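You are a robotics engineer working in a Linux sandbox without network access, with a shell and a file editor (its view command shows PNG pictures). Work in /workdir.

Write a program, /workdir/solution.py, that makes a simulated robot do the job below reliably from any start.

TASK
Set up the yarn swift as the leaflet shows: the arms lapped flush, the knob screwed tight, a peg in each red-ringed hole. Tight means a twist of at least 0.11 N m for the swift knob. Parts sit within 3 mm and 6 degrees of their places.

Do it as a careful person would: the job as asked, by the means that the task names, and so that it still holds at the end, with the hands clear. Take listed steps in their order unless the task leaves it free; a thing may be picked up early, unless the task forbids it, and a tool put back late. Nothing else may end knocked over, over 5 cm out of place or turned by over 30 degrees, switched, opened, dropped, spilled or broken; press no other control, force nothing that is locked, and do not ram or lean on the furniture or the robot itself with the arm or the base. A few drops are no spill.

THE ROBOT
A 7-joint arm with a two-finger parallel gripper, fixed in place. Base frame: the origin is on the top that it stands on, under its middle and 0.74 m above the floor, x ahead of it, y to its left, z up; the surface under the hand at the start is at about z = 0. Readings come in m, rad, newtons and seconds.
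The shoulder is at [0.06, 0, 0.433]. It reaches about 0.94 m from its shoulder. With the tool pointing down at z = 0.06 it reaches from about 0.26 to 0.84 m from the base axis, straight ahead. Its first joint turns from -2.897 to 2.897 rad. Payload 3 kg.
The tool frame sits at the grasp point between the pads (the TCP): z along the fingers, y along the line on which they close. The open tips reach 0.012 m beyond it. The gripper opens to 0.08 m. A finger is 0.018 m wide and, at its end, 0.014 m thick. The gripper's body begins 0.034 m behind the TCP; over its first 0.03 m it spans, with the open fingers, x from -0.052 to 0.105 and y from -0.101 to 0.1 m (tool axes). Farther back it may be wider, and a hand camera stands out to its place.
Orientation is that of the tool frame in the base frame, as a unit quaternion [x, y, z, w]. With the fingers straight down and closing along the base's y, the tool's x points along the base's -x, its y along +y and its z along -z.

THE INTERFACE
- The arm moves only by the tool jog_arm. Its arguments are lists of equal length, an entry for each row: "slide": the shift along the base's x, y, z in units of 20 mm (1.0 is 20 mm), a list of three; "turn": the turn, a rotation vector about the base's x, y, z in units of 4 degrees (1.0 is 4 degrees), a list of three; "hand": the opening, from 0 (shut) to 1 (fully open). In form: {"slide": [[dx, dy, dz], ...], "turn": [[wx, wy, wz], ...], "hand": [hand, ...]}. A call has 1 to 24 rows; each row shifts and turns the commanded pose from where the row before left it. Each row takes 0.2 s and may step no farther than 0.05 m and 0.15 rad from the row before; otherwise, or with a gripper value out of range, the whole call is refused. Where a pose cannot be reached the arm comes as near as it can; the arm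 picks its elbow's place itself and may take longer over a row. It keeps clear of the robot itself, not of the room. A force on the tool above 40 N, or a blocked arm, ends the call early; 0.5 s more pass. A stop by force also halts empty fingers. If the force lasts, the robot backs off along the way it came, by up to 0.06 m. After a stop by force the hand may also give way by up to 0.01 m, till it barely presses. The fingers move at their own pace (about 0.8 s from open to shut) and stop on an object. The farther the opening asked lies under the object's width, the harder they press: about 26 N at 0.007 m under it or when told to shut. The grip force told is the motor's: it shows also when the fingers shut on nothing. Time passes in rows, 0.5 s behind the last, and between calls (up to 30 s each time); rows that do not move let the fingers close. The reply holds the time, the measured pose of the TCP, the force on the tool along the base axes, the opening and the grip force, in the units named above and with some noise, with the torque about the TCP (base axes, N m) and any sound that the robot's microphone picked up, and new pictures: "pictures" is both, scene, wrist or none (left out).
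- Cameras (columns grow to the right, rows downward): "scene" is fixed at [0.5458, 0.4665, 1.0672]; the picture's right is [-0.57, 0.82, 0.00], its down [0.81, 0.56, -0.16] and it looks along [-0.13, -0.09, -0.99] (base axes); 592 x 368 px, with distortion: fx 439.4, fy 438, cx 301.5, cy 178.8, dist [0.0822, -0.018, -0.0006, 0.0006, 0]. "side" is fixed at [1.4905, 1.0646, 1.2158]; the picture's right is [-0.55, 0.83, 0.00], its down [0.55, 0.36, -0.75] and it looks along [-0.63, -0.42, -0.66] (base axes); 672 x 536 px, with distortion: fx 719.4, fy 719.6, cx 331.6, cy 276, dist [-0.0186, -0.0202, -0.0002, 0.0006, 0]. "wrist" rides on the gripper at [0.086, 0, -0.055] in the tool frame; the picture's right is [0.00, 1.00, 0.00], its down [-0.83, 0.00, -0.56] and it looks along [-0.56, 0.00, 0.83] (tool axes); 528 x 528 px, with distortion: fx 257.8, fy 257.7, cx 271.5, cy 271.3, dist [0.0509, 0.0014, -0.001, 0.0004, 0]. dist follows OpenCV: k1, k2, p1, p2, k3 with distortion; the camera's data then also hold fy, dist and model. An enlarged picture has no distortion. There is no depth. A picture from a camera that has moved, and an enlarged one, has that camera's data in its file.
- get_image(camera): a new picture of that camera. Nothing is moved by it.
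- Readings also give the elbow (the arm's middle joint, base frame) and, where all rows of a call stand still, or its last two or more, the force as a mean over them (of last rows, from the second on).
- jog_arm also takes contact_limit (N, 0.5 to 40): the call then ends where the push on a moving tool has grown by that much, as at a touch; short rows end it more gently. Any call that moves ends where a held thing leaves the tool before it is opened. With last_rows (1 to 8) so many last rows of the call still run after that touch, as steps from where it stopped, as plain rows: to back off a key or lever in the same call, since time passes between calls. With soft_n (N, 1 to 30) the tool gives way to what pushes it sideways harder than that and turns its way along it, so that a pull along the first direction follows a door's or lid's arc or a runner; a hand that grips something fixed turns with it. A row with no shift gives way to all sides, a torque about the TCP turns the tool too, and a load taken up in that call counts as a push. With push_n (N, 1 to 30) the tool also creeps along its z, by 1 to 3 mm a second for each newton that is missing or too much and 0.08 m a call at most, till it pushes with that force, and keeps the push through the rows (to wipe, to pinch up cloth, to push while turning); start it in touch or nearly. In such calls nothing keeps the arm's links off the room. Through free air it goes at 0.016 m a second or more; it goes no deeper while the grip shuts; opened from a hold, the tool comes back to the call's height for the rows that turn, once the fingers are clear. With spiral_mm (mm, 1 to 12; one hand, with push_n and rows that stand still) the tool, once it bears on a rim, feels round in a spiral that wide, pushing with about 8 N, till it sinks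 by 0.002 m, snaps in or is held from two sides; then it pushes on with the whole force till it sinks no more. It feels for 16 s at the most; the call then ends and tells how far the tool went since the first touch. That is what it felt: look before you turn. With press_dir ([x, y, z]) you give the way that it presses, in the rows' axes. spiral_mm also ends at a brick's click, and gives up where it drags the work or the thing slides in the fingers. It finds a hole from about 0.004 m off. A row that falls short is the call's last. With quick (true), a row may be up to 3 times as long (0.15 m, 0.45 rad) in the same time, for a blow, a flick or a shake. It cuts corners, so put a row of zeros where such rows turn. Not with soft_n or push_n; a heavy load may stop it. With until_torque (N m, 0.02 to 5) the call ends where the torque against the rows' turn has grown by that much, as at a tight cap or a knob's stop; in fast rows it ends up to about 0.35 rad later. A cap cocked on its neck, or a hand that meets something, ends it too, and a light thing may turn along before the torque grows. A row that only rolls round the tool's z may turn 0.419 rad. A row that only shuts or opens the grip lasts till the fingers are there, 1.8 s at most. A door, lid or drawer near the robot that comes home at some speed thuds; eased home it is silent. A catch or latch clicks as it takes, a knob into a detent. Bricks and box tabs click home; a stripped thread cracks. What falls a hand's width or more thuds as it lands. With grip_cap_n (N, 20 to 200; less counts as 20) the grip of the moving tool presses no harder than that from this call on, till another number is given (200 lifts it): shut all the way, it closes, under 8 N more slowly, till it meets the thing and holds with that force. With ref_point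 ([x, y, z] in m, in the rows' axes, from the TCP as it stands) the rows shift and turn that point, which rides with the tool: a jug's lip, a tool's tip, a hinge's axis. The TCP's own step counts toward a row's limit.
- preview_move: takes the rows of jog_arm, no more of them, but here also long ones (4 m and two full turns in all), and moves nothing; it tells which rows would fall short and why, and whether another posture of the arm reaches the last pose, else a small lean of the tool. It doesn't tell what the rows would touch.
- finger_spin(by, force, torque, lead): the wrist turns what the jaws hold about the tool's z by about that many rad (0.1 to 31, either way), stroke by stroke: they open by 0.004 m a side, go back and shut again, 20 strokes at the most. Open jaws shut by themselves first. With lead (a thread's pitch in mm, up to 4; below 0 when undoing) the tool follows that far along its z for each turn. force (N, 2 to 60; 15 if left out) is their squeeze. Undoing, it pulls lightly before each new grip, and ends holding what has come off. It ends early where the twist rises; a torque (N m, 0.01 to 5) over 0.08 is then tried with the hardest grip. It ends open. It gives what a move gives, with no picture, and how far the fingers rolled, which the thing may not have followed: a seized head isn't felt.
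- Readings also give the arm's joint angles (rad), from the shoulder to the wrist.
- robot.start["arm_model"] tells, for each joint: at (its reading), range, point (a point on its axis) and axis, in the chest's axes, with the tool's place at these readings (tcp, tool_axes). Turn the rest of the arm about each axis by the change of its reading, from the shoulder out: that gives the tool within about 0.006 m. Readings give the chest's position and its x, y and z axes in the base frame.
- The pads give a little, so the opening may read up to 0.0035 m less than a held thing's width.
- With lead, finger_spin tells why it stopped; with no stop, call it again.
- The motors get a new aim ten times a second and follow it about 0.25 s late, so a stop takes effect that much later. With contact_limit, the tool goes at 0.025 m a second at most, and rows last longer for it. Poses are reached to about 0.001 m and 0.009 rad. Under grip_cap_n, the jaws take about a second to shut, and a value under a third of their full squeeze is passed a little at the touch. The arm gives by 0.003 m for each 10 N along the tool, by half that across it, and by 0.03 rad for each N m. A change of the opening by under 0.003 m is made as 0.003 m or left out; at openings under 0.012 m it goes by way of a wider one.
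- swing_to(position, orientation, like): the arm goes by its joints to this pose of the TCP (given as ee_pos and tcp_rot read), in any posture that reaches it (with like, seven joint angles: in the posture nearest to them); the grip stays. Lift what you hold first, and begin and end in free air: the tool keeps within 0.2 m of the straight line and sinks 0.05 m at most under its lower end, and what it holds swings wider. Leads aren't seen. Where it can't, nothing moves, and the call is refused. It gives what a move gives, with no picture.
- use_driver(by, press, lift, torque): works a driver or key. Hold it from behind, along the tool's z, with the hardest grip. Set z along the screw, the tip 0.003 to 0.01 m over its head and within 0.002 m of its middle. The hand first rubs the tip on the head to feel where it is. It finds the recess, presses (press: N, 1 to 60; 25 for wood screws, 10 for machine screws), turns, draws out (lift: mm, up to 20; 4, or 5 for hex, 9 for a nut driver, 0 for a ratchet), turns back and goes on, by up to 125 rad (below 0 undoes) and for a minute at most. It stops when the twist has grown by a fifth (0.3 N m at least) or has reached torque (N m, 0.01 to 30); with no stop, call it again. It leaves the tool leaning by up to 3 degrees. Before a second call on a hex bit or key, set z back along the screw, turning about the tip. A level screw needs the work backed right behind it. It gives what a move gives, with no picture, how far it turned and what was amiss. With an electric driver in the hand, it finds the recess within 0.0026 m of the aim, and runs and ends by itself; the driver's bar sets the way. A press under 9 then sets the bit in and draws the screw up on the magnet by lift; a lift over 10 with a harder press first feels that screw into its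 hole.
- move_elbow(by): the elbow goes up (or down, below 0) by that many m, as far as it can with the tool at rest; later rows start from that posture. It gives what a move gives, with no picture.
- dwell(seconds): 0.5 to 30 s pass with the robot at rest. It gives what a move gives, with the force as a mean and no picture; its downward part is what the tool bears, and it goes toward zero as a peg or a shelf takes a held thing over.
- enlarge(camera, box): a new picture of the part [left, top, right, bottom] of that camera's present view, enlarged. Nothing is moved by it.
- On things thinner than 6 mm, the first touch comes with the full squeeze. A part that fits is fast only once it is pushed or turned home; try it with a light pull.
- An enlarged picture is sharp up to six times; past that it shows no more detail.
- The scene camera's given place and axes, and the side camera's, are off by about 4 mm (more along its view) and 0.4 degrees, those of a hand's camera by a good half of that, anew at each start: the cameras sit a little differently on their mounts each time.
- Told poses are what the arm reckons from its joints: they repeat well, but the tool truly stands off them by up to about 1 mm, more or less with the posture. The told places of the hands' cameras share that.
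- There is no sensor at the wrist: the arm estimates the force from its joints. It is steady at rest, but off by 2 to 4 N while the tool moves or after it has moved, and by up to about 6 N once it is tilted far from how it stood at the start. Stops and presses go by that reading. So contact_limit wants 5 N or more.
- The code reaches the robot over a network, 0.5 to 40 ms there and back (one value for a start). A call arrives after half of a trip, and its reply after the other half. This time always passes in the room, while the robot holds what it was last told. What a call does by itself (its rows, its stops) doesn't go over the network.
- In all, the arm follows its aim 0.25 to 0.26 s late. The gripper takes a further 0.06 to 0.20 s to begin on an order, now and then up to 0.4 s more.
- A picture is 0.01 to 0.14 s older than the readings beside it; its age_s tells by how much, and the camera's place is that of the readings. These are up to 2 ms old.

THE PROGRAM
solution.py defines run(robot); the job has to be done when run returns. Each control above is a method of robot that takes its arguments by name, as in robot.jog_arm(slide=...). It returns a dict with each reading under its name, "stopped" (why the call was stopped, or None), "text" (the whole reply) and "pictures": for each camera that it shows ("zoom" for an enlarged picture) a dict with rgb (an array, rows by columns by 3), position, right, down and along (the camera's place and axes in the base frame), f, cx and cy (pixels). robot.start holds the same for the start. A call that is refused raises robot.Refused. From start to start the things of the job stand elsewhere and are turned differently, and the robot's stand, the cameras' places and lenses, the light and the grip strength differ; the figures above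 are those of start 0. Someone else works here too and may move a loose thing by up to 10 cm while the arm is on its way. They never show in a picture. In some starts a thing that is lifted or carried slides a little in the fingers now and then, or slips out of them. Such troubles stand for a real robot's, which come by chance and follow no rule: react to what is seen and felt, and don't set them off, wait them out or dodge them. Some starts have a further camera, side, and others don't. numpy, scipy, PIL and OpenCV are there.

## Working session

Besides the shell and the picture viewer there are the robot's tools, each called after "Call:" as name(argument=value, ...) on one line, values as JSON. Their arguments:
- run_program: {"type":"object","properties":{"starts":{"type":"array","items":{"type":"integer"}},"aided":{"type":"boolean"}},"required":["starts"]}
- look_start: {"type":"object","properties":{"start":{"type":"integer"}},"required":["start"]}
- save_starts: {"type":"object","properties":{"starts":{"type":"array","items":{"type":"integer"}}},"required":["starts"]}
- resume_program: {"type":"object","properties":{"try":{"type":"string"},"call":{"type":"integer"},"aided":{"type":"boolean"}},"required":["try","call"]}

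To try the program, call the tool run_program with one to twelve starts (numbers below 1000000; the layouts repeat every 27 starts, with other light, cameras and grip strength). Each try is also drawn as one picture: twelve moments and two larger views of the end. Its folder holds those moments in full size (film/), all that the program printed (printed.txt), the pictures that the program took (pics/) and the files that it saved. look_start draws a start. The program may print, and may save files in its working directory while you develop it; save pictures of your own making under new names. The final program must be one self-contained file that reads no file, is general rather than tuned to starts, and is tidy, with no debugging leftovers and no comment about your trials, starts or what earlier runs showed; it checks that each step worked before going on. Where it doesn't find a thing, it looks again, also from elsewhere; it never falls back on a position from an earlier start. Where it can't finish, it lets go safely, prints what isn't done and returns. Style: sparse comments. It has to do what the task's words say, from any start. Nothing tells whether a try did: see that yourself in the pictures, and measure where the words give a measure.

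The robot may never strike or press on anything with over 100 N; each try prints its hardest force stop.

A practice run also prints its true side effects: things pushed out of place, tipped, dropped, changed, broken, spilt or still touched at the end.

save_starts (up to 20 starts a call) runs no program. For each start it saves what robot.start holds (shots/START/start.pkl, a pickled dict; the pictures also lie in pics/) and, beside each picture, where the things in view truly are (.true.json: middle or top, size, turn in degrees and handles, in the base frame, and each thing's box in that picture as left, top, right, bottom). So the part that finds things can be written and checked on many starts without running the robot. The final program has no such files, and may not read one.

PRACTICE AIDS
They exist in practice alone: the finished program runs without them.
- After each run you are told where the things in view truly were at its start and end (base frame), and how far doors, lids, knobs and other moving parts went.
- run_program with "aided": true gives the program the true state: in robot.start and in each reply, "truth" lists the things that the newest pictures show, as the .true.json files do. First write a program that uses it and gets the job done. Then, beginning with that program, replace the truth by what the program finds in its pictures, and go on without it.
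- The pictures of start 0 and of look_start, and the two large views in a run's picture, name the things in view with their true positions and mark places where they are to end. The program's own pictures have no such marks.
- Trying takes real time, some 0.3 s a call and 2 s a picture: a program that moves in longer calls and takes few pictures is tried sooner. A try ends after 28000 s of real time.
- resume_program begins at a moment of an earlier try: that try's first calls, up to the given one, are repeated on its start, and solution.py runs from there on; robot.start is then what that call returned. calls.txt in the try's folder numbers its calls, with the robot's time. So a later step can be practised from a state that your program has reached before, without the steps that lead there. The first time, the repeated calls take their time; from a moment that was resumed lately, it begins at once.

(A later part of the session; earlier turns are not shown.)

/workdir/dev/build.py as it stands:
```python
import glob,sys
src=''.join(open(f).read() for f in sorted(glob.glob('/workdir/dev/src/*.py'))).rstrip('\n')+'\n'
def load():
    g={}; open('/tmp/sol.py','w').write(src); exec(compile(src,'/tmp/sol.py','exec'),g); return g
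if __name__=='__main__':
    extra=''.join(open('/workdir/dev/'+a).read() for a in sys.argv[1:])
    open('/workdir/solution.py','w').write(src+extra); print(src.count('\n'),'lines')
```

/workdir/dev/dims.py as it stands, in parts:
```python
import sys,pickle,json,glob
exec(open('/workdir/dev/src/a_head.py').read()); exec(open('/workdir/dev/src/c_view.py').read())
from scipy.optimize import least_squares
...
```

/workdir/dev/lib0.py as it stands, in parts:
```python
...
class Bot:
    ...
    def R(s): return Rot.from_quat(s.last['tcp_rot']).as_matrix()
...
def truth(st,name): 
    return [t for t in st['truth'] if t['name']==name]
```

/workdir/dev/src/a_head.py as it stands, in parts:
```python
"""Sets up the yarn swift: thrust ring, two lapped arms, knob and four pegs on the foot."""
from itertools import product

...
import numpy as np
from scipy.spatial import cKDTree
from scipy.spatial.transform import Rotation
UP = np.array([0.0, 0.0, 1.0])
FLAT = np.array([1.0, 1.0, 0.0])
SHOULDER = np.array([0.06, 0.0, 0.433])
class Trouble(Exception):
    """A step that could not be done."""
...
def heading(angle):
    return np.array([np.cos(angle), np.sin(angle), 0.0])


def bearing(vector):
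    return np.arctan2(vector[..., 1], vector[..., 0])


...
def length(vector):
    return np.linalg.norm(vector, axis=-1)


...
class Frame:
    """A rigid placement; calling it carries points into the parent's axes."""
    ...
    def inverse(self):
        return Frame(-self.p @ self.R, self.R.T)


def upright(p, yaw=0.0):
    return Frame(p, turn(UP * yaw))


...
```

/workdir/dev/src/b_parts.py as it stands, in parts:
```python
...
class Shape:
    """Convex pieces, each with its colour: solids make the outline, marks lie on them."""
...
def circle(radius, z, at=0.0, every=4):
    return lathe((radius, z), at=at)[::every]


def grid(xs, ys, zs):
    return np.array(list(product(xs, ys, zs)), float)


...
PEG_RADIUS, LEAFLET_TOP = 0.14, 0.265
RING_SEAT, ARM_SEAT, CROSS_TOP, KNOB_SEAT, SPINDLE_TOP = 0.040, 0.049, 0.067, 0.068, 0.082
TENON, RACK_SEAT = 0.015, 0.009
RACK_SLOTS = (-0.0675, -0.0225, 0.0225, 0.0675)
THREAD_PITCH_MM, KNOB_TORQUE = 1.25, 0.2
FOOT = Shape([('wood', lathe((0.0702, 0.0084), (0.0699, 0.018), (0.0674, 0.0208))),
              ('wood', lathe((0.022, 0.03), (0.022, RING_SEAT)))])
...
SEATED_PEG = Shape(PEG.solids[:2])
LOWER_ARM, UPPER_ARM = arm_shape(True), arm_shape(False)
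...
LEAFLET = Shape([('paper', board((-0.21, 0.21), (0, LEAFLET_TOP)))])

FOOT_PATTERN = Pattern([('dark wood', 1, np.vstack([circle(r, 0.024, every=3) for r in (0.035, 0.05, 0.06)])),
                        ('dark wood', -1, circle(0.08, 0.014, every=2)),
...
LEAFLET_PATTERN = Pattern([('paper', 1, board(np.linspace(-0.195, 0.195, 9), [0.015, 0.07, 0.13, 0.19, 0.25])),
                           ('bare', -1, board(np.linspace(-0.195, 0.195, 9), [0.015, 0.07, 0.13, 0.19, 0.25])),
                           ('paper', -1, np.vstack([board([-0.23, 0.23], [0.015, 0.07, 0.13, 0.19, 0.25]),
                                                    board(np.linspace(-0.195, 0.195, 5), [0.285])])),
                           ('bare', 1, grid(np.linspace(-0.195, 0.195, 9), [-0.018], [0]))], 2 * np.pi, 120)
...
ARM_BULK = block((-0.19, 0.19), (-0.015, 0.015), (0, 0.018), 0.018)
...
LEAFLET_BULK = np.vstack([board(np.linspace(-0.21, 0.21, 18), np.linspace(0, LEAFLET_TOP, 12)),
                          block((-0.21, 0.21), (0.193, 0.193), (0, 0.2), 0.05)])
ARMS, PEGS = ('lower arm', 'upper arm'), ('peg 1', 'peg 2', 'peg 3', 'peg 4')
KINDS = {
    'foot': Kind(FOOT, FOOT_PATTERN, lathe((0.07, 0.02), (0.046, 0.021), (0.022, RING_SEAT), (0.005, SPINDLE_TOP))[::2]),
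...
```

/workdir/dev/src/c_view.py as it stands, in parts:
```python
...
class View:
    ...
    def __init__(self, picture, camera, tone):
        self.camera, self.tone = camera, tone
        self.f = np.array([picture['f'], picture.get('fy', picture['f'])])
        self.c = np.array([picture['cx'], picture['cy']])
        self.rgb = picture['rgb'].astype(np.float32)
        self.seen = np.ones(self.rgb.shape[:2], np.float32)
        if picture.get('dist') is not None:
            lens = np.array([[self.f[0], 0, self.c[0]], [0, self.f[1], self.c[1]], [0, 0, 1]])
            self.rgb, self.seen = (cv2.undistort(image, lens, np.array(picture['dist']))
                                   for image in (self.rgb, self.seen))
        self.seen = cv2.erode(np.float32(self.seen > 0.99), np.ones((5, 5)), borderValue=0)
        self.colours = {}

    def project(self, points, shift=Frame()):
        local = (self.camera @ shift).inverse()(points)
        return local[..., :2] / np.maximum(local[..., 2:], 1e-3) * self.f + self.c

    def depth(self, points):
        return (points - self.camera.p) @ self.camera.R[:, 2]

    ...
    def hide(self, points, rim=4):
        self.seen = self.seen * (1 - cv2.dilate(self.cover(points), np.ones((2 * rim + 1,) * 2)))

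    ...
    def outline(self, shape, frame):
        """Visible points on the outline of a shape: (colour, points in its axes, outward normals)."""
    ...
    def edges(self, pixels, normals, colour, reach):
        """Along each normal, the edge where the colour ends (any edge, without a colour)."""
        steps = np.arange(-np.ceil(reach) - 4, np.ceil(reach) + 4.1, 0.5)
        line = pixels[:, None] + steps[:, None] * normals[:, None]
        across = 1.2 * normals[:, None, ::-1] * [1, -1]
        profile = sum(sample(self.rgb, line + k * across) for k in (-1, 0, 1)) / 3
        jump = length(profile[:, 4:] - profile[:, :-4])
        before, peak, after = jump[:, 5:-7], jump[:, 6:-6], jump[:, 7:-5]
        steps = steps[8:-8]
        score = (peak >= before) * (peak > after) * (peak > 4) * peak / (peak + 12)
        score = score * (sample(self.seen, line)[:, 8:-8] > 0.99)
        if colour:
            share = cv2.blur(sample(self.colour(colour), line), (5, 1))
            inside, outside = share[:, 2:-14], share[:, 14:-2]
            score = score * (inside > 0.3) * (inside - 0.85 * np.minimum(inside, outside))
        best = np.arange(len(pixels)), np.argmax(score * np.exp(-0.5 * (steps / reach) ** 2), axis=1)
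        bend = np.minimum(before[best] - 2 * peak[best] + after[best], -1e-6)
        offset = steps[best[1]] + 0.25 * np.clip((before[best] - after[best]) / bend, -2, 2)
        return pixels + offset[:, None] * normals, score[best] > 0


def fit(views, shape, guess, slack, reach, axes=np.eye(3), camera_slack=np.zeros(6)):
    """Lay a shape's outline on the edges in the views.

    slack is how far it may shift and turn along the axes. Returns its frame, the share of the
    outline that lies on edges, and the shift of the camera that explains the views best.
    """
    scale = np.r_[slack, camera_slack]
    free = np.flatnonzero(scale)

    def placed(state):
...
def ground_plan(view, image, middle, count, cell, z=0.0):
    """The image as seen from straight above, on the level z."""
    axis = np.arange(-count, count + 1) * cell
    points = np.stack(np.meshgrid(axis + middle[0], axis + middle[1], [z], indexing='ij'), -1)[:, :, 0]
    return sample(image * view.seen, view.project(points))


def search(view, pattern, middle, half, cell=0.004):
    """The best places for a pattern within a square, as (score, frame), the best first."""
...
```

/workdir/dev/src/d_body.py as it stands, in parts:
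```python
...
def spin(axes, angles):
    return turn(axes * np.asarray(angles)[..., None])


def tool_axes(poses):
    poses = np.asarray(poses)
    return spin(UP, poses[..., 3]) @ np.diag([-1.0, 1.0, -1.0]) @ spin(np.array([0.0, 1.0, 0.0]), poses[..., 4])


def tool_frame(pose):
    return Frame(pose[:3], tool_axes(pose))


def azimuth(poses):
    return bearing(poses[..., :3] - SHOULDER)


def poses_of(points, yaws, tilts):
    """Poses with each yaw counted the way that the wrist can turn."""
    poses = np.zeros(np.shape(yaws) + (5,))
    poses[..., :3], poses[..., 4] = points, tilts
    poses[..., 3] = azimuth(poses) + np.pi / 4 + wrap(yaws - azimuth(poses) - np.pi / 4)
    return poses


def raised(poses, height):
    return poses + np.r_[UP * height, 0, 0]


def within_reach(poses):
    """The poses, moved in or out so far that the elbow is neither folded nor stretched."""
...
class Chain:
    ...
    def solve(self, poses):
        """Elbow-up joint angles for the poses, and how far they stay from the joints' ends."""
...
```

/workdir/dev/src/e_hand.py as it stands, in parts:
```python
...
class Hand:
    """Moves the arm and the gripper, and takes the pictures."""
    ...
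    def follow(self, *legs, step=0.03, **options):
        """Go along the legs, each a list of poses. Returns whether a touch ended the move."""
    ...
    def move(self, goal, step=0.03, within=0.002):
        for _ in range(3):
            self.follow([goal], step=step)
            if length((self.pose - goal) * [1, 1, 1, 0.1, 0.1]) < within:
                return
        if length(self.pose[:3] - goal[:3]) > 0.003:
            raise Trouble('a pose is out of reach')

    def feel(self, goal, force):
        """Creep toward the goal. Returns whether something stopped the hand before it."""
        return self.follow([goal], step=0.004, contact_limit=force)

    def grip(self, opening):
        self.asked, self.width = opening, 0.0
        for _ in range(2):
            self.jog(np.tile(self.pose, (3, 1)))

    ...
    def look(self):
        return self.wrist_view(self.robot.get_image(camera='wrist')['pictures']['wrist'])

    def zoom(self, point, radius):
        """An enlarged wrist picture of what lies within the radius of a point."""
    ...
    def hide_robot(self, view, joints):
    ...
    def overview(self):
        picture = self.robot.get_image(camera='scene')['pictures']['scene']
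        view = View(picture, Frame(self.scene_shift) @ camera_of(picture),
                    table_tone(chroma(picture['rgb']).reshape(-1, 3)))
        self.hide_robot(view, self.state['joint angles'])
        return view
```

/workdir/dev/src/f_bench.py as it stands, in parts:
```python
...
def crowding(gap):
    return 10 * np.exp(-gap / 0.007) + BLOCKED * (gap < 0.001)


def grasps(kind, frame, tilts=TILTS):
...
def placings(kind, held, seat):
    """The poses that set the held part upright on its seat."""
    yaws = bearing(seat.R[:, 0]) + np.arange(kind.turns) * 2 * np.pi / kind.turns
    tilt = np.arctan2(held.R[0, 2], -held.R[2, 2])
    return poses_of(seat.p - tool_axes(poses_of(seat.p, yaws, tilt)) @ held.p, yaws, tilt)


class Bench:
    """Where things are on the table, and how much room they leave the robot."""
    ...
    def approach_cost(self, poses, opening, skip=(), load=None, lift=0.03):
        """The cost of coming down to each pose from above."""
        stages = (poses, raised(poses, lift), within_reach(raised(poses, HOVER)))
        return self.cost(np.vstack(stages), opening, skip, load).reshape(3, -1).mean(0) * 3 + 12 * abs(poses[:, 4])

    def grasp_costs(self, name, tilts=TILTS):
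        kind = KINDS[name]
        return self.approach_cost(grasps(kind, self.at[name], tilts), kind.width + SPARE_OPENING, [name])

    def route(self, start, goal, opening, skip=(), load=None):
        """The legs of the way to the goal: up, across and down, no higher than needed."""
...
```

```bash
cd /workdir/dev; cat > src/g_scout.py <<'E'


# ---------------------------------------------------------------- finding things

MIDDLE, HIGH = np.array([0.4, 0.0, 0.0]), 0.42
PARKS = poses_of(SHOULDER * FLAT + UP * HIGH + 0.4 * spin(UP, np.linspace(-1.5, 1.5, 7))[..., 0],
                 np.linspace(-1.5, 1.5, 7), 0.0)
ON_TABLE = np.array([0.02, 0.02, 0, 0, 0, 0])


class Scout:
    """Moves about the table and keeps track of the parts."""

    def __init__(self, robot):
        self.hand = Hand(robot)
        self.bench = Bench(self.hand.chain)
        self.at = self.bench.at
        self.holding, self.held, self.built = None, None, ['foot']
        self.spots = None

    @property
    def load(self):
        return self.held(KINDS[self.holding].bulk) if self.holding else None

    def travel(self, goal, skip=()):
        opening = max(self.hand.opening, self.hand.asked)
        self.hand.follow(*self.bench.route(self.hand.pose, goal, opening, skip, self.load))
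        if length((self.hand.pose - goal)[:4]) > 0.004:
            self.hand.move(goal)

    def hide_others(self, view, skip, level=0.0):
        """Hide what may stand in front of something that lies at this level."""
        bodies = [frame(KINDS[name].bulk) for name, frame in self.at.items() if name not in skip]
        if self.holding:
            bodies.append(self.hand.tool(self.load))
        for body in bodies:
            if body[:, 2].max() > level + 0.003:
                view.hide(body if body[:, 2].min() > level - 0.003 else body[body[:, 2] > level + 0.003],
                          int(np.clip(0.002 * view.f[0] / max(np.median(view.depth(body)), 0.05), 2, 30)))
        return view

    def spot(self, view, name, middle=MIDDLE, half=0.9):
        """Search a view for a part, and note its place."""
        self.hide_others(view, [name])
        score, frame = search(view, KINDS[name].pattern, middle, half)[0]
        if score < (0.6 if name in ARMS else 0.72):
            return False
        self.at[name] = frame
        if name == 'rack':
            self.fill_rack(PEGS)
        return True

    def fill_rack(self, pegs):
        for name, x in zip(PEGS, RACK_SLOTS):
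            if name in pegs:
                self.at[name] = self.at['rack'] @ Frame((x, 0, RACK_SEAT))

    def clear_overview(self):
        """The scene camera's view, with what the robot hides filled in from other postures."""
        view = self.hand.overview()
        joints, masks = self.hand.chain.solve(PARKS)[0], []
        for posture in joints:
            blank = copy(view)
            blank.seen = view.whole
            self.hand.hide_robot(blank, posture)
            masks.append(blank.seen)
        for _ in range(2):
            gains = np.array([np.mean(mask * (1 - view.seen)) for mask in masks])
            if gains.max() < 0.004:
                break
            detour = abs(azimuth(PARKS) - azimuth(self.hand.pose))
            self.travel(PARKS[np.argmax(gains - 0.001 * detour)])
            other = self.hand.overview()
            fresh = other.seen > view.seen
            view.rgb[fresh], view.seen[fresh] = other.rgb[fresh], 1
        return view

    def survey(self):
        self.hand.follow([within_reach(raised(self.hand.pose, max(HIGH - self.hand.pose[2], 0)))])
        view = self.clear_overview()
        for least in (0.18, 0.35):
            score, frame = search(view, LEAFLET_PATTERN, MIDDLE, 0.95, 0.01)[0]
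            if score > least:
                frame = fit([view], LEAFLET, frame, [0.02, 0.02, 0, 0, 0, 0.1], 0.025)[0]
                self.bench.fixtures.append((frame(LEAFLET_BULK), 0.012))
                view.hide(frame(LEAFLET.solids[0][1]))
        names = ('foot', 'rack', *ARMS, 'ring', 'knob')
        missing = [name for name in names if not self.spot(view, name)]
        for name in missing:
            self.find(name)
        self.note_clutter(view)
        corners = np.vstack([frame(KINDS[name].bulk) for name, frame in self.at.items()])
        spots = grid(np.arange(-0.3, 0.9, 0.03), np.arange(-0.9, 0.9, 0.03), [0])
        self.spots = spots[Delaunay(corners[:, :2]).find_simplex(spots[:, :2]) >= 0]

    def note_clutter(self, view):
        """Anything else of wood or brass on the table counts as an obstacle."""
        count, cell = 95, 0.01
        table = ground_plan(view, view.colour('table'), MIDDLE, count, cell) > 0.5
        _, labels, sizes, _ = cv2.connectedComponentsWithStats(cv2.erode(np.uint8(table), np.ones((3, 3))))
        top = np.zeros(table.shape, np.uint8)
        cv2.fillConvexPoly(top, cv2.convexHull(cv2.findNonZero(np.uint8(labels == 1 + np.argmax(sizes[1:, 4])))), 1)
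        things = (ground_plan(view, view.colour('dark wood'), MIDDLE, count, cell, 0.02) > 0.5) & (top > 0)
        points = MIDDLE + np.c_[(np.argwhere(things) - count) * cell, np.zeros(things.sum())]
        points = points[self.bench.gap(points) > 0.03] if len(points) else points
        if len(points):
            self.bench.fixtures.append((np.vstack([points[::2] + UP * z for z in (0.02, 0.06, 0.095)]), 0.008))

    def vantage(self, point, height):
        yaws = np.arange(12) * np.pi / 6
        poses = within_reach(poses_of(point * FLAT + UP * height, yaws, 0.0))
        costs = self.bench.cost(poses, 0.08) + 0.3 * abs(poses[:, 3] - self.hand.pose[3])
        return poses[np.argmin(costs)] if costs.min() < BLOCKED else raised(poses[0], HIGH - height)

    def find(self, name):
        """Look for a part that is not where it was thought to be, from more and more places."""
        last = self.at.pop(name, None)
        if last:
            self.travel(self.vantage(last.p, 0.3))
            if self.spot(self.hand.look(), name, last.p, 0.2):
                return
        if self.spot(self.clear_overview(), name):
            return
        for radius, angle in [(0.45, a) for a in np.linspace(-1.5, 1.5, 6)] + [(0.7, a) for a in np.linspace(1.4, -1.4, 7)]:
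            point = SHOULDER * FLAT + radius * heading(angle)
            self.travel(self.vantage(point, HIGH))
            if self.spot(self.hand.look(), name, point, 0.4):
                return
        raise Trouble(f'the {name} is nowhere to be seen')

    def calibrate(self):
        """Find how the cameras sit on their mounts, from several looks at the foot."""
        for _ in range(3):
            foot = self.at['foot']
            yaws = azimuth(foot.p) + np.linspace(-1.7, 3.2, 13)
            low = within_reach(poses_of(foot.p + UP * 0.115, yaws, 0.0))
            costs = self.bench.cost(low, 0.08, ['foot'])
            first = np.argmin(costs[:-8] + costs[4:-4] + costs[8:])
            order = [first, first + 4, first + 8][::1 if self.hand.pose[3] < low[first + 4, 3] else -1]
            views = []
            for k, lift in zip(np.repeat(order, 2), (0.13, 0, 0, 0.13, 0.13, 0)):
                self.travel(within_reach(raised(low[k], lift)))
                views.append(self.hide_others(self.hand.look(), ['foot']))
            frame, quality, shift = fit(views, FOOT, foot, ON_TABLE, 0.025, camera_slack=[0.003] * 3 + [0.005] * 3)
            if quality > 0.6:
                self.hand.wrist_shift = shift
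                if length(frame.p - foot.p) < 0.025:
                    self.shift_scene(frame.p - foot.p)
                self.at['foot'] = frame
                return
            self.find('foot')
        raise Trouble('the foot cannot be measured')

    def shift_scene(self, offset):
        self.hand.scene_shift = self.hand.scene_shift + offset
        self.at.update({name: Frame(offset) @ frame for name, frame in self.at.items()})
        self.bench.fixtures[2:] = [(cloud + offset, margin) for cloud, margin in self.bench.fixtures[2:]]

    def locate(self, name):
        """Measure a loose part from just above it. Returns whether it is there."""
        if name in ARMS:
            return self.locate_arm(name)
        if name in PEGS:
            return self.locate_rack(name)
        guess = self.at[name]
        view = self.hide_others(self.hand.zoom(guess.p + UP * 0.01, 0.1 if name == 'foot' else 0.045), [name])
        frame, quality, _ = fit([view], KINDS[name].shape, guess, ON_TABLE, 0.015)
        if quality > 0.55:
            self.at[name] = frame
        return quality > 0.55

    def locate_arm(self, name):
        """Measure an arm; if its notch shows it to be the other one, swap the two."""
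        wide = self.hide_others(self.hand.look(), [name])
        guess = fit([wide], KINDS[name].shape, self.at[name], [0.01, 0.02, 0, 0, 0, 0.1], 0.015, self.at[name].R)[0]
        close = self.hide_others(self.hand.zoom(guess.p + UP * 0.014, 0.03), [name])
        fits = []
        for other, along in product(ARMS, (-0.007, 0, 0.007)):
            frame = fit([wide, close], KINDS[other].shape, guess @ Frame((along, 0, 0)),
                        [0.01, 0.002, 0, 0, 0, 0.02], 0.004, guess.R)[0]
            fits.append((close.match(HUBS[other], frame), other, frame))
        quality, seen, frame = max(fits, key=lambda entry: entry[0])
        if quality < 0.6:
            return False
        if seen != name:
            if seen in self.built:
                raise Trouble(f'the {name} lies the wrong way up')
            self.at[name] = self.at[seen]
        self.at[seen] = frame
        return True

    def locate_rack(self, name):
        racked = [peg for peg in PEGS if peg in self.at and peg not in self.built]
        shape = Shape([(colour, points + [x, 0, RACK_SEAT]) for peg, x in zip(PEGS, RACK_SLOTS) if peg in racked
                       for colour, points in SEATED_PEG.solids])
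        view = self.hide_others(self.hand.zoom(self.at[name].p + UP * 0.06, 0.075), ['rack', *racked], 0.03)
        rack, quality, _ = fit([view], shape, self.at['rack'], [0.01, 0.01, 0, 0, 0, 0.05], 0.01)
        if quality < 0.5:
            return False
        self.at['rack'] = rack
        self.fill_rack(racked)
        return True

    def measure_held(self):
        """How the part lies in the fingers now; it can slide and pivot between the pads."""
        kind = KINDS[self.holding]
        focus, radius = (0.02, 0.035) if self.holding in PEGS else (kind.middle, 0.03)
        views = [self.hand.zoom((tool_frame(self.hand.pose) @ self.held)(UP * focus), radius)]
        if self.holding in ARMS:
            views.append(self.hand.look())
        tool, best = self.hand.tool, (0, None)
        for x, z in ((0, 0), (0, 0.005), (0.005, 0), (-0.005, 0), (0, 0.011)):
            guess = tool @ Frame((x, 0, z)) @ self.held
            frame, quality, _ = fit(views, kind.shape, guess, [0.003, 0.0002, 0.002, 0.002, 0.04, 0.003], 0.004, tool.R)
            if quality > best[0]:
                best = quality, tool.inverse() @ frame
            if quality > 0.75:
                break
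        if best[0] > 0.4:
            self.held = best[1]
        return best[0] > 0.4

    def measure_foot(self):
        view = self.hide_others(self.hand.look(), ['foot'])
        frame, quality, _ = fit([view], FOOT, self.at['foot'], ON_TABLE, 0.012)
        if quality > 0.5:
            self.move_swift(frame.p)
        return quality > 0.5

    def move_swift(self, point):
        offset = Frame(point - self.at['foot'].p)
        self.at.update({name: offset @ self.at[name] for name in self.built})

    def measure_cross(self, name, focus=None):
        """Measure how a mounted arm has turned and dipped on the spindle."""
        riders = [part for part in self.built if part in ARMS + PEGS]
        old = self.at[name]
        views = [self.hand.look()]
        if focus is not None:
            views.append(self.hand.zoom(old(focus), 0.04))
        for view in views:
            self.hide_others(view, [name], CROSS_TOP - 0.005)
        frame, quality, _ = fit(views, KINDS[name].shape, old, [0.0007, 0.0007, 0.0007, 0.03, 0.05, 0.1], 0.012, old.R)
        if quality > 0.5:
            change = frame @ old.inverse()
            self.at.update({part: change @ self.at[part] for part in riders})
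        return quality > 0.5
E
cat > src/h_job.py <<'E'


# ---------------------------------------------------------------- the job

class Job(Scout):
    """The steps of the leaflet."""

    def __init__(self, robot):
        super().__init__(robot)
        self.angle = 0.0

    def cross_bulk(self, angle):
        hub = self.at['foot'].p + UP * ARM_SEAT
        return np.vstack([upright(hub, angle + quarter)(ARM_BULK) for quarter in (0, np.pi / 2)])

    def nominal(self, name):
        """How a part lies in the fingers after an upright grasp."""
        frame = Frame(MIDDLE)
        return tool_frame(grasps(KINDS[name], frame, [0.0])[0]).inverse() @ frame

    def plan_cross(self):
        """Choose the cross's turn that leaves most room for all later steps."""
        hub, arm, peg = self.at['foot'].p + UP * ARM_SEAT, self.nominal(ARMS[0]), self.nominal(PEGS[0])
        plans = []
        for angle in np.arange(12) * np.pi / 24:
            total = 0
            for seat in (upright(hub, angle), upright(hub, angle + np.pi / 2)):
                total += self.bench.approach_cost(placings(KINDS[ARMS[0]], arm, seat), 0.05,
                                                  ['foot', 'ring', *ARMS], arm(ARM_BULK)).min()
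                for x in (-PEG_RADIUS, PEG_RADIUS):
                    poses = placings(KINDS[PEGS[0]], peg, seat @ Frame((x, 0, 0.003)))[::3]
                    total += min(self.bench.approach_cost(poses, 0.035, ['foot', 'ring', *ARMS]).min(), 40)
            total += crowding(self.bench.gap(self.cross_bulk(angle), ['foot', 'ring', *ARMS]).min() / 3)
            plans.append((total + min(self.knob_cost(angle), 15), angle))
        self.angle = min(plans)[1]

    def knob_cost(self, angle):
        """The cost of an upright grasp of the knob, once the cross is on."""
        self.bench.fixtures.append((self.cross_bulk(angle), 0.004))
        poses = grasps(KINDS['knob'], self.at['knob'], [0.0])
        cost = self.bench.approach_cost(poses, 0.055, ['knob', 'ring', *ARMS]).min()
        self.bench.fixtures.pop()
        return cost

    def pick(self, name):
        kind = KINDS[name]
        for _ in range(7):
            costs = self.bench.grasp_costs(name)
            poses = grasps(kind, self.at[name])
            choice = np.argmin(costs + 0.2 * abs(poses[:, 3] - self.hand.pose[3]))
            if costs[choice] >= BLOCKED:
                if name not in ARMS:
                    raise Trouble(f'there is no room to grasp the {name}')
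                self.drag(name)
                continue
            self.hand.asked = kind.width + SPARE_OPENING
            self.travel(within_reach(raised(poses[choice], HOVER)))
            if not self.locate(name):
                self.find(name)
                continue
            grasp = grasps(kind, self.at[name])[choice]
            if length((grasp - poses[choice]) * [1, 1, 1, 0.1, 0]) > 0.012:
                continue
            above = raised(grasp, 0.045 if name in PEGS else 0.03)
            self.hand.move(above, within=0.001)
            if not self.hand.feel(grasp, 10):
                self.hand.grip(0.0)
                if abs(self.hand.opening - kind.width + 0.001) < 0.0025:
                    self.hand.width, self.holding = self.hand.opening, name
                    self.held = tool_frame(self.hand.pose).inverse() @ self.at.pop(name)
                    self.held.p[1] = 0
                    self.hand.follow([above], step=0.012)
                    return
                self.hand.grip(kind.width + SPARE_OPENING)
            self.hand.follow([above])
        raise Trouble(f'the {name} could not be grasped')

    def drag(self, name):
        """Draw an arm that lies beyond grasping nearer, with the shut fingers pressed on it."""
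        def touch():
            frame = self.at[name]
            inward = frame.R[:, 1] * np.sign(frame.R[:, 1] @ (SHOULDER - frame.p))
            pose = poses_of(frame.p + UP * 0.018 + 0.004 * inward, bearing(inward), 0.55)
            pose[:3] -= tool_axes(pose) @ [-0.009, 0, 0.012]
            return pose

        self.hand.asked = 0.04
        start = touch()
        self.travel(within_reach(raised(start, HOVER)))
        if not self.locate(name):
            return self.find(name)
        pose, frame = touch(), self.at[name]
        if length(pose[:3] - start[:3]) > 0.012:
            return None
        excess = max(length((frame.p - SHOULDER) * FLAT) - 0.735, 0.02)
        pulls = [-heading(azimuth(frame.p) + aside) * excess / np.cos(aside) for aside in (0, 0.3, -0.3, 0.6, -0.6)]
        pull = min(pulls, key=lambda pull: 20 * length(pull) + crowding(self.bench.gap(frame(ARM_BULK) + pull, [name]).min())
                   + self.bench.cost((pose + np.r_[pull, 0, 0])[None], 0.0, [name])[0])
        self.hand.grip(0.0)
        self.hand.move(raised(pose, 0.012), within=0.001)
        if self.hand.feel(raised(pose, -0.005), 5):
            pressed = raised(self.hand.pose, -0.0015)
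            self.hand.follow([pressed], [pressed + np.r_[pull, 0, 0]], step=0.005)
            self.at[name] = Frame(pull) @ frame
        self.hand.follow([raised(self.hand.pose, 0.04)])
        return None

    def release(self, seat):
        name, kind = self.holding, KINDS[self.holding]
        self.holding, self.at[name] = None, seat
        self.hand.grip(kind.width + SPARE_OPENING)
        self.hand.follow([raised(self.hand.pose, 0.045)])

    def put_down(self):
        """Set the held part on a free spot of the table, where it is easy to grasp."""
        name, kind = self.holding, KINDS[self.holding]
        self.bench.fixtures.append((self.cross_bulk(self.angle), 0.01))
        spots = self.spots[self.bench.gap(self.spots) > 0.05]
        spots = spots[np.argsort(abs(length((spots - SHOULDER) * FLAT) - 0.55) + length(spots - self.hand.pose[:3]))][:40]
        seats = [upright(spot, yaw) for spot in spots for yaw in np.arange(8) * np.pi / 4]
        poses = np.array([placings(kind, self.held, seat)[0] for seat in seats])
        costs = self.bench.approach_cost(poses, kind.width + SPARE_OPENING, load=self.load)
        costs += self.bench.approach_cost(np.array([grasps(kind, seat, [0.0])[0] for seat in seats]), 0.06)
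        self.bench.fixtures.pop()
        choice = np.argmin(costs + 5 * length(poses[:, :3] - self.hand.pose[:3]))
        self.travel(raised(poses[choice], 0.03))
        self.hand.feel(raised(poses[choice], -0.003), 6)
        self.release(seats[choice])

    def insert(self, seat, measure, depth, play):
        """Lower the held part by `depth` onto its seat, aiming by the wrist camera."""
        name, kind = self.holding, KINDS[self.holding]
        skip = [part for part in self.built if part not in PEGS]
        for attempt in range(6):
            poses = placings(kind, self.held, seat())
            costs = self.bench.approach_cost(poses, kind.width + SPARE_OPENING, skip, self.load, depth)
            if name in PEGS:
                costs += 3 * abs(np.sin(poses[:, 3] - bearing(seat().R[:, 0])))
            choice = np.argmin(costs + 0.2 * abs(poses[:, 3] - self.hand.pose[3]))
            if costs[choice] >= BLOCKED:
                raise Trouble(f'there is no room to fit the {name}')
            hover = raised(poses[choice], depth + 0.014)
            self.travel(hover)
            self.measure_held()
            if not measure():
                raise Trouble('lost target')
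            pose = placings(kind, self.held, seat())[choice]
            if length((pose - poses[choice]) * [1, 1, 1, 0.1, 0.1]) > 0.012:
                continue
            self.hand.move(raised(pose, depth + 0.004), step=0.01, within=0.0004)
            for force in (6, 8):
                self.hand.feel(raised(pose, -0.004), force)
                if self.hand.pose[2] - pose[2] < play:
                    return
            self.hand.follow([raised(pose, depth + 0.014)], step=0.01)
        raise Trouble(f'the {name} would not go on')

    def on_spindle(self, height, yaw=0.0):
        return upright(self.at['foot'].p + UP * height, yaw)

    def confirm(self, name):
        self.hand.follow([within_reach(raised(self.hand.pose, 0.03))])
        seat = self.at[name]
        view = self.hide_others(self.hand.zoom(seat.p + UP * (0.05 if name in PEGS else 0.01), 0.06), [name], seat.p[2])
        shape = SEATED_PEG if name in PEGS else KINDS[name].shape
        frame, quality, _ = fit([view], shape, seat, [0.001, 0.001, 0.004, 0.03, 0.03, 0.03], 0.006)
        self.built.append(name)

    def fit_ring(self):
        self.pick('ring')
        self.insert(lambda: self.on_spindle(RING_SEAT), self.measure_foot, SPINDLE_TOP - RING_SEAT, 0.004)
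        self.release(self.on_spindle(RING_SEAT))
        self.confirm('ring')

    def lay_lower_arm(self):
        self.pick('lower arm')
        self.insert(lambda: self.on_spindle(ARM_SEAT, self.angle), self.measure_foot, SPINDLE_TOP - ARM_SEAT, 0.003)
        self.release(self.on_spindle(ARM_SEAT, self.angle))
        self.confirm('lower arm')

    def lay_upper_arm(self):
        def seat():
            return self.on_spindle(ARM_SEAT, bearing(self.at['lower arm'].R[:, 1]))

        self.pick('upper arm')
        self.insert(seat, lambda: self.measure_foot() and self.measure_cross('lower arm'), SPINDLE_TOP - ARM_SEAT, 0.003)
        self.release(seat())
        self.confirm('upper arm')

    def screw_knob(self):
        self.pick('knob')
        self.insert(lambda: self.on_spindle(0.0753), self.measure_foot, SPINDLE_TOP - 0.0753, 0.003)
        self.hand.width, self.holding = 0.0, None
        for _ in range(5):
            self.hand.state = self.hand.robot.finger_spin(by=25, force=15, torque=KNOB_TORQUE, lead=THREAD_PITCH_MM)
            if self.hand.state['stopped']:
                break
        self.holding = 'knob'
        self.release(self.on_spindle(KNOB_SEAT))
        self.confirm('knob')

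    def set_peg(self, arm, x):
        name = min((peg for peg in PEGS if peg not in self.built), key=lambda peg: self.bench.grasp_costs(peg).min())
        self.pick(name)

        def seat():
            hole = self.at[arm]((x, 0, 0.018))
            return upright(hole - UP * TENON, bearing(self.at[arm].R[:, 0]))

        self.insert(seat, lambda: self.measure_cross(arm, (x, 0, 0.018)), TENON + 0.004, 0.003)
        self.release(seat())
        self.confirm(name)

    def work(self):
        self.survey()
        self.calibrate()
        self.plan_cross()
        self.fit_ring()
        if self.knob_cost(self.angle) > 15:
            self.pick('knob')
            self.put_down()
        self.lay_lower_arm()
        self.lay_upper_arm()
        self.screw_knob()
        for arm, x in product(ARMS, (-PEG_RADIUS, PEG_RADIUS)):
            self.set_peg(arm, x)
        self.travel(self.vantage(self.at['foot'].p, 0.35))


def run(robot):
    Job(robot).work()
E
python3 - <<'E'
p='src/a_head.py'; s=open(p).read()
s=s.replace("from itertools import product","from copy import copy\nfrom itertools import product").replace("import cKDTree","import Delaunay, cKDTree")
open(p,'w').write(s)
p='src/c_view.py'; s=open(p).read()
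s=s.replace("""        self.seen = cv2.erode(np.float32(self.seen > 0.99), np.ones((5, 5)), borderValue=0)
""","""        self.whole = cv2.erode(np.float32(self.seen > 0.99), np.ones((5, 5)), borderValue=0)
        self.seen = self.whole.copy()
""")
s=s.replace('''        return pixels + offset[:, None] * normals, score[best] > 0
''','''        return pixels + offset[:, None] * normals, score[best] > 0

    def match(self, shape, frame):
        """The share of a shape's outline that lies on edges, as a mean over its visible pieces."""
        shares = []
        for colour, points, normals in self.outline(shape, frame):
            pixels = self.project(frame(points))
            near = max(1.0, 0.0004 * self.f[0] / np.median(self.depth(frame(points))))
            found, good = self.edges(pixels, normals, colour, 2.5 * near)
            shares += [np.mean(good & (length(found - pixels) < near))] if len(points) >= 8 else []
        return np.mean(shares) if shares else 0.0
''')
open(p,'w').write(s)
p='src/b_parts.py'; s=open(p).read()
s=s.replace("""KINDS = {""","""HUBS = {'lower arm': Shape([], LOWER_ARM.marks[:1]), 'upper arm': Shape([], UPPER_ARM.marks[:1])}
KINDS = {""")
open(p,'w').write(s)
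E
cat > dbg.py <<'E'


# ---- dev harness
import pickle as _pk, os as _os, time as _time, traceback as _tb, functools as _ft
np.set_printoptions(precision=4, suppress=True, linewidth=200)
class _Rec:
    def __init__(s, robot):
        s.r=robot; s.start=robot.start; s.Refused=robot.Refused; s.n=0; s.f=open('log.pkl','wb'); s.put('start',{},robot.start); s.truth={}; s.t=0
    def put(s,name,kw,r):
        r=dict(r); r['pictures']={k:dict(v,rgb=cv2.imencode('.png',v['rgb'])[1]) for k,v in (r.get('pictures') or {}).items()}
        _pk.dump((name,kw,r),s.f); s.f.flush()
    def __getattr__(s,name):
        def call(**kw):
            r=getattr(s.r,name)(**kw); s.n+=1; s.put(name,kw,r); _note(s,name,kw,r); return r
        return call
def _note(s,name,kw,r):
    s.t=r.get('t',s.t)
    for t in r.get('truth') or []: s.truth.setdefault(t['name'],[])
    for n in set(t['name'] for t in r.get('truth') or []): s.truth[n]=[t for t in r['truth'] if t['name']==n]
    odd=[l for l in r['text'].split('\n') if 'reach' in l]
    if r.get('stopped') or odd or name=='finger_spin': print(f'   #{s.n} t{s.t} {name}',r.get('ee_pos'),'F',r.get('wrist_force'),'op',r.get('opening'),str(r.get('stopped'))[:90],[o[:120] for o in odd],r.get('fingers rolled',''),r.get('joint angles') if odd else '')
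_R=[None]; _D=[0]
def _fr(f): return f'{np.round(f.p*1000,1)} y{np.degrees(bearing(f.R[:,0])):.1f} t{np.round(np.degrees(f.R[:2,2]),1)}'
def _trace(cls,name,after=None):
    old=getattr(cls,name)
    @_ft.wraps(old)
    def new(self,*a,**k):
        args=[x for x in a if isinstance(x,(str,float,int))]
        if not after: print(' '*_D[0]+f'> {name}{args} #{_R[0].n} t{_R[0].t}')
        _D[0]+=1
        try: r=old(self,*a,**k)
        finally: _D[0]-=1
        if after: print(' '*_D[0]+f'{name}{args} #{_R[0].n} ->',r if isinstance(r,(bool,np.bool_,float)) else '',after(self,*a))
        return r
    setattr(cls,name,new)
_fit=fit; _Q=[]
def fit(views,shape,guess,*a,**k):
    r=_fit(views,shape,guess,*a,**k); _Q.append(round(float(r[1]),2))
    if 'HOOK' in globals(): HOOK(views,shape,guess,r)
    return r
def _q():
    q=list(_Q); _Q.clear(); return f'q{q}'
def _near(f,key):
    T=[t for n,l in _R[0].truth.items() if key.split()[-1] in n or key.split()[0] in n for t in l if 'lantern' not in n]
    if not T: return ''
    t=min(T,key=lambda t:length((np.array(t['centre'])-f.p)[:2])); return f" truth {t['centre']} y{t['yaw']} t{t['tilt']}"
def _at(s,n): return (_fr(s.at[n])+_near(s.at[n],n) if n in s.at else 'none')+' '+_q()
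for _n in ('survey','calibrate','pick','drag','put_down','insert','find','release','fit_ring','lay_lower_arm','lay_upper_arm','screw_knob','set_peg'):
    if hasattr(Job,_n): _trace(Job,_n)
_trace(Job,'survey',lambda s:''.join(f'\n    {n} {_fr(f)}' for n,f in s.at.items())+f'\n    fixtures {[(len(c),np.round(c.mean(0),2)) for c,m in s.bench.fixtures[2:]]} '+_q())
_trace(Job,'calibrate',lambda s:f'{s.hand.wrist_shift.p*1000} {Rotation.from_matrix(s.hand.wrist_shift.R).as_rotvec()} scene {s.hand.scene_shift*1000} '+_at(s,'foot'))
_trace(Job,'plan_cross',lambda s:f'{np.degrees(s.angle):.0f} knob {s.knob_cost(s.angle):.1f}')
_trace(Job,'locate',lambda s,n:_at(s,n)+f' pose {s.hand.pose} q3 {s.hand.state["joint angles"][2]}')
_trace(Job,'measure_held',lambda s:f'{np.round(s.held.p*1000,1)} up {np.round(np.degrees(s.held.R[:2,2]),1)} '+_q()+f' pose {s.hand.pose} q3 {s.hand.state["joint angles"][2]}')
_trace(Job,'measure_foot',lambda s:_at(s,'foot'))
_trace(Job,'measure_cross',lambda s,n,*a:_at(s,n))
_trace(Job,'confirm',lambda s,n:_at(s,n))
_run=run
def run(robot):
    _R[0]=robot if hasattr(robot,'replay') else _Rec(robot); t0=_time.process_time()
    try: _run(_R[0])
    except Exception: print(_tb.format_exc()[-900:])
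    print('calls',_R[0].n,'t',_R[0].t,'cpu',round(_time.process_time()-t0))
E
python3 build.py dbg.py; python3 -c "
import sys; sys.path.insert(0,'/workdir'); import solution"
```

```text
1202 lines
```

Call:
run_program(starts=[0], aided=true)

```text
start 0: the program ran to its end; ended at 33 s after 18 calls; force stops 0; side effects: none; picture: runs/013_start0/film.png
truly, at the start (base frame, m): swift foot middle [0.271, 0.42, 0.041], turned -177.0 degrees; thrust ring middle [0.298, 0.211, 0.005], turned 130.0 degrees; swift arm middle [0.558, 0.277, 0.009], turned 110.0 degrees; swift arm middle [0.714, 0.339, 0.009], turned -76.0 degrees; yarn peg middle [0.207, 0.3, 0.057], turned -180.0 degrees; yarn peg middle [0.162, 0.3, 0.057], turned -180.0 degrees; yarn peg middle [0.117, 0.3, 0.057], turned -180.0 degrees; yarn peg middle [0.072, 0.3, 0.057], turned -180.0 degrees; swift knob middle [0.075, 0.481, 0.014], turned 54.0 degrees; lantern cane middle [-0.12, 0.417, 0.047], turned -180.0 degrees; lantern cane middle [-0.12, 0.379, 0.047], turned -180.0 degrees; lantern cane middle [-0.12, 0.455, 0.047], turned -180.0 degrees; lantern cane middle [-0.12, 0.341, 0.047], turned -180.0 degrees; lantern cane middle [-0.12, 0.303, 0.047], turned -180.0 degrees; lantern cane middle [-0.12, 0.265, 0.047], turned -180.0 degrees
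truly, at the end (base frame, m): swift foot middle [0.271, 0.42, 0.041], turned -177.0 degrees; thrust ring middle [0.298, 0.211, 0.005], turned 130.0 degrees; swift arm middle [0.558, 0.277, 0.009], turned 110.0 degrees; swift arm middle [0.714, 0.339, 0.009], turned -76.0 degrees; yarn peg middle [0.207, 0.3, 0.057], turned -180.0 degrees; yarn peg middle [0.162, 0.3, 0.057], turned -180.0 degrees; yarn peg middle [0.117, 0.3, 0.057], turned -180.0 degrees; yarn peg middle [0.072, 0.3, 0.057], turned -180.0 degrees; swift knob middle [0.075, 0.481, 0.014], turned 54.0 degrees; lantern cane middle [-0.12, 0.417, 0.047], turned -180.0 degrees; lantern cane middle [-0.12, 0.455, 0.047], turned -180.0 degrees; lantern cane middle [-0.12, 0.379, 0.047], turned -180.0 degrees; lantern cane middle [-0.12, 0.341, 0.047], turned -180.0 degrees; lantern cane middle [-0.12, 0.303, 0.047], turned -180.0 degrees; lantern cane middle [-0.12, 0.265, 0.047], turned -180.0 degrees
 > survey[] #<function Robot.__getattr__.<locals>.call at 0x7f0a9cb87060> t<function Robot.__getattr__.<locals>.call at 0x7f0a9cb87060>
survey[] #<function Robot.__getattr__.<locals>.call at 0x7f0a9c847f60> ->  
    foot [272. 420.   0.] y0.0 t[0. 0.]
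    rack [136. 300.   0.] y0.0 t[0. 0.]
    peg 1 [ 68.5 300.    9. ] y0.0 t[0. 0.]
    peg 2 [113.5 300.    9. ] y0.0 t[0. 0.]
    peg 3 [158.5 300.    9. ] y0.0 t[0. 0.]
    peg 4 [203.5 300.    9. ] y0.0 t[0. 0.]
    lower arm [712. 340.   0.] y103.5 t[0. 0.]
    upper arm [556. 276.   0.] y109.5 t[0. 0.]
    ring [296. 212.   0.] y0.0 t[0. 0.]
    knob [ 72. 480.   0.] y0.0 t[0. 0.]
    fixtures [(316, array([ 0.46, -0.06,  0.12])), (111, array([-0.13,  0.42,  0.06]))] q[0.78]
 > calibrate[] #<function Robot.__getattr__.<locals>.call at 0x7f0a9c847f60> t<function Robot.__getattr__.<locals>.call at 0x7f0a9c847f60>
                                                  ~~~~~^^^^^^^^^
  File "solution.py", line 1253, in <lambda>
    _trace(Job,'calibrate',lambda s:f'{s.hand.wrist_shift.p*1000} {Rotation.from_matrix(s.hand.wrist_shift.R).as_rotvec()} scene {s.hand.scene_shift*1000} '+_at(s,'foot'))
                                                                                                                                                             ~~~^^^^^^^^^^
  File "solution.py", line 1249, in _at
    def _at(s,n): return (_fr(s.at[n])+_near(s.at[n],n) if n in s.at else 'none')+' '+_q()
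                                       ~~~~~^^^^^^^^^^^
  File "solution.py", line 1246, in _near
    T=[t for n,l in _R[0].truth.items() if key.split()[-1] in n or key.split()[0] in n for t in l if 'lantern' not in n]
                    ^^^^^^^^^^^^^^^^^
AttributeError: 'function' object has no attribute 'items'

calls <function Robot.__getattr__.<locals>.call at 0x7f0a9cb87060> t <function Robot.__getattr__.<locals>.call at 0x7f0a9c8b82c0> cpu 3
```

```bash
cd /workdir/dev; sed -i "s/robot if hasattr(robot,'replay') else/robot if type(robot).__name__=='Replay' else/" dbg.py
python3 - <<'E'
p='src/g_scout.py'; s=open(p).read()
s=s.replace("""        self.note_clutter(view)
""","""        self.at.update(zip(ARMS, sorted((self.at[arm] for arm in ARMS), key=lambda arm: length(arm.p - self.at['foot'].p))))
        self.note_clutter(view)
""")
open(p,'w').write(s)
E
cat > rp.py <<'E'
"""replay: rp.py RUN [call numbers to draw...] ; draws last fit made after each given call"""
import sys,pickle,glob,os,numpy as np,cv2,importlib
sys.path.insert(0,'/workdir/dev')
def readlog(run):
    f=open(glob.glob(f'/workdir/runs/{run}*/log.pkl')[0],'rb'); L=[]
    while True:
        try: L.append(pickle.load(f))
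        except Exception: return L
def dec(r): return dict(r,pictures={k:dict(v,rgb=cv2.imdecode(v['rgb'],1)) for k,v in r['pictures'].items()})
class End(BaseException): pass
class Replay:
    class Refused(Exception): pass
    def __init__(s,run,G,stop=None): s.L=readlog(run); s.start=dec(s.L[0][2]); s.n=0; s.t=0; s.truth={}; s.G=G; s.stop=stop
    def __getattr__(s,name):
        def call(**kw):
            s.n+=1
            if s.n>=len(s.L) or (s.stop and s.n>s.stop) or s.L[s.n][0]!=name: print('replay ends at',s.n,name); raise End()
            r=dec(s.L[s.n][2]); s.G['_note'](s,name,kw,r); return r
        return call
def load(run=None):
    import build
    src=open(glob.glob(f'/workdir/runs/{run}*/solution.py')[0]).read() if run else build.src+open('/workdir/dev/dbg.py').read()
    open('/tmp/sol_rp.py','w').write(src); G={}; exec(compile(src,'/tmp/sol_rp.py','exec'),G); return G
def draw(G,v,shape,frame,size=528,tag=''):
    sc=size/v.rgb.shape[0]
    im=cv2.resize(np.uint8(255*(v.rgb[:,:,::-1]/255)**.7*(0.7+0.3*v.seen[...,None])),None,fx=sc,fy=sc,interpolation=cv2.INTER_CUBIC)
    for c,P,n in v.outline(shape,frame):
        u=v.project(frame(P)); q,ok=v.edges(u,n,c,3)
        for a,b,o in zip(u,q,ok):
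            good=o and np.linalg.norm(a-b)<2
            cv2.circle(im,tuple(((a+.5)*sc*16-8).astype(int)),16,(0,255,0) if good else (0,0,255),-1,cv2.LINE_AA,4)
    cv2.putText(im,tag,(4,16),0,.5,(0,255,255),1); return im[:,:size] if im.shape[1]>=size else np.pad(im,((0,0),(0,size-im.shape[1]),(0,0)))
def grid(ims,out='/workdir/view/r.png',cols=3):
    ims=list(ims); cols=min(cols,len(ims))
    while len(ims)%cols: ims.append(ims[0]*0)
    cv2.imwrite(out,np.vstack([np.hstack(ims[k:k+cols]) for k in range(0,len(ims),cols)]))
if __name__=='__main__':
    run=sys.argv[1]; own=os.environ.get('OWN'); want=[int(a) for a in sys.argv[2:]]; G=load(run if own else None); R=Replay(run,G,max(want) if want else None); got={}
    def hook(views,shape,guess,r):
        if R.n in want and (R.n not in got or r[1]>=got[R.n][0]): got[R.n]=(r[1],[draw(G,v,shape,r[0],int(os.environ.get('S',440)),f'#{R.n} q{r[1]:.2f}') for v in views])
    G['HOOK']=hook
    try: G['run'](R)
    except End: pass
    if got: grid([i for k in sorted(got) for i in got[k][1]],cols=4)
E
python3 build.py dbg.py; ls ../runs/013_start0
```

```text
1203 lines
calls.txt
film
film.png
pics
printed.txt
solution.py
```

Call:
run_program(starts=[0], aided=true)

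```text
start 0: the program ran to its end; ended at 464 s after 205 calls; force stops 0; side effects: swift peg2 on the floor; picture: runs/014_start0/film.png
truly, at the start (base frame, m): swift foot middle [0.271, 0.42, 0.041], turned -177.0 degrees; thrust ring middle [0.298, 0.211, 0.005], turned 130.0 degrees; swift arm middle [0.558, 0.277, 0.009], turned 110.0 degrees; swift arm middle [0.714, 0.339, 0.009], turned -76.0 degrees; yarn peg middle [0.207, 0.3, 0.057], turned -180.0 degrees; yarn peg middle [0.162, 0.3, 0.057], turned -180.0 degrees; yarn peg middle [0.117, 0.3, 0.057], turned -180.0 degrees; yarn peg middle [0.072, 0.3, 0.057], turned -180.0 degrees; swift knob middle [0.075, 0.481, 0.014], turned 54.0 degrees; lantern cane middle [-0.12, 0.417, 0.047], turned -180.0 degrees; lantern cane middle [-0.12, 0.379, 0.047], turned -180.0 degrees; lantern cane middle [-0.12, 0.455, 0.047], turned -180.0 degrees; lantern cane middle [-0.12, 0.341, 0.047], turned -180.0 degrees; lantern cane middle [-0.12, 0.303, 0.047], turned -180.0 degrees; lantern cane middle [-0.12, 0.265, 0.047], turned -180.0 degrees
truly, at the end (base frame, m): swift foot middle [0.271, 0.42, 0.041], turned -177.0 degrees; thrust ring middle [0.272, 0.42, 0.045], turned 163.0 degrees; swift arm middle [0.271, 0.42, 0.058], turned 15.0 degrees; swift arm middle [0.271, 0.42, 0.058], turned -75.0 degrees; yarn peg middle [0.136, 0.383, 0.1], turned -179.0 degrees; yarn peg middle [0.308, 0.285, 0.1], turned -46.0 degrees; yarn peg middle [0.176, 0.772, -0.731], turned -165.0 degrees; yarn peg middle [0.406, 0.456, 0.1], turned 180.0 degrees; swift knob middle [0.271, 0.42, 0.082], turned 23.0 degrees
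[ 0.1368  0.3836  0.1527  3.4006 -0.1526] q3 0.848
  measure_cross['lower arm'] #130 -> True [271.3 419.1  48.2] y15.1 t[0.3 0.2] truth [0.271, 0.419, 0.058] y15.0 t0 q[0.97]
 > release[] #134 t355.3
 confirm['peg 4'] #139 ->  [136.2 382.8  52. ] y15.1 t[0. 0.] truth [0.136, 0.383, 0.1] y-180.0 t0 q[0.9]
> set_peg['lower arm', 0.14] #139 t360.3
 > pick['peg 1'] #139 t360.3
  locate['peg 1'] #142 -> True [ 73.4 299.6   9. ] y-0.1 t[0. 0.] truth [0.072, 0.3, 0.057] y-180.0 t0 q[0.9] pose [0.0722 0.3242 0.162  0.2629 0.0085] q3 0.639
 > insert[0.019, 0.003] #148 t379.8
  measure_held[] #151 -> True [ 1.2 -0.  68.4] up [-0.3 -0.2] q[0.82] pose [ 0.4068  0.4565  0.1527  0.2648 -0.0022] q3 0.281
  measure_cross['lower arm'] #153 -> True [271.5 418.9  48.6] y14.8 t[-0.2 -0.2] truth [0.271, 0.419, 0.058] y15.0 t0 q[1.0]
 > release[] #157 t391.9
 confirm['peg 1'] #162 ->  [406.7 454.7  52.2] y14.8 t[0. 0.] truth [0.407, 0.456, 0.1] y179.0 t0 q[1.0]
> set_peg['upper arm', -0.14] #162 t396.8
 > pick['peg 3'] #162 t396.8
  locate['peg 3'] #164 -> True [162.9 299.3   9. ] y0.3 t[0. 0.] truth [0.162, 0.3, 0.057] y-180.0 t0 q[0.79] pose [ 0.1667  0.3069  0.1636 -0.5239  0.0005] q3 0.333
 > insert[0.019, 0.003] #170 t411.7
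  measure_held[] #173 -> True [-0.1 -0.3 70.2] up [-0.9  0. ] q[0.75, 0.71, 0.73, 0.69, 0.51] pose [ 0.3061  0.2847  0.1574  1.8318 -0.002 ] q3 0.34
  measure_cross['upper arm'] #175 -> True [271.6 419.3  49.9] y104.9 t[ 0.5 -0.1] truth [0.271, 0.419, 0.058] y15.0 t0 q[1.0]
 > release[] #179 t425.0
 confirm['peg 3'] #184 ->  [307.7 283.9  52.3] y104.9 t[0. 0.] truth [0.308, 0.285, 0.1] y-46.0 t0 q[0.0]
> set_peg['upper arm', 0.14] #184 t430.0
 > pick['peg 2'] #184 t430.0
  locate['peg 2'] #186 -> True [117.9 300.3   9. ] y-0.2 t[0. 0.] truth [0.117, 0.3, 0.057] y-180.0 t0 q[0.76] pose [0.1172 0.2988 0.1638 1.316  0.1517] q3 0.82
 > insert[0.019, 0.003] #191 t442.8
  measure_held[] #193 -> True [-14.1   0.1  74.3] up [ 8.4 -0. ] q[0.46, 0.52, 0.5, 0.52, 0.52] pose [0.2357 0.5546 0.1569 1.827  0.1558] q3 0.597
  measure_cross['upper arm'] #195 -> True [271.4 419.6  49.6] y105.0 t[0.3 0.1] truth [0.271, 0.42, 0.058] y15.0 t0 q[0.99]
   #199 t454.5 jog_arm [0.2362, 0.5521, 0.1303] F [-0.1, -2.8, 2.5] op 0.015 stopped in row 8: the force on the tool changed by as much as was asked; the commanded pos []  
 > release[] #199 t454.5
 confirm['peg 2'] #204 ->  [235.3 554.9  52.4] y105.0 t[0. 0.] truth [0.406, 0.456, 0.1] y180.0 t0 q[0.0]
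calls 205 t 463.6 cpu 21
```

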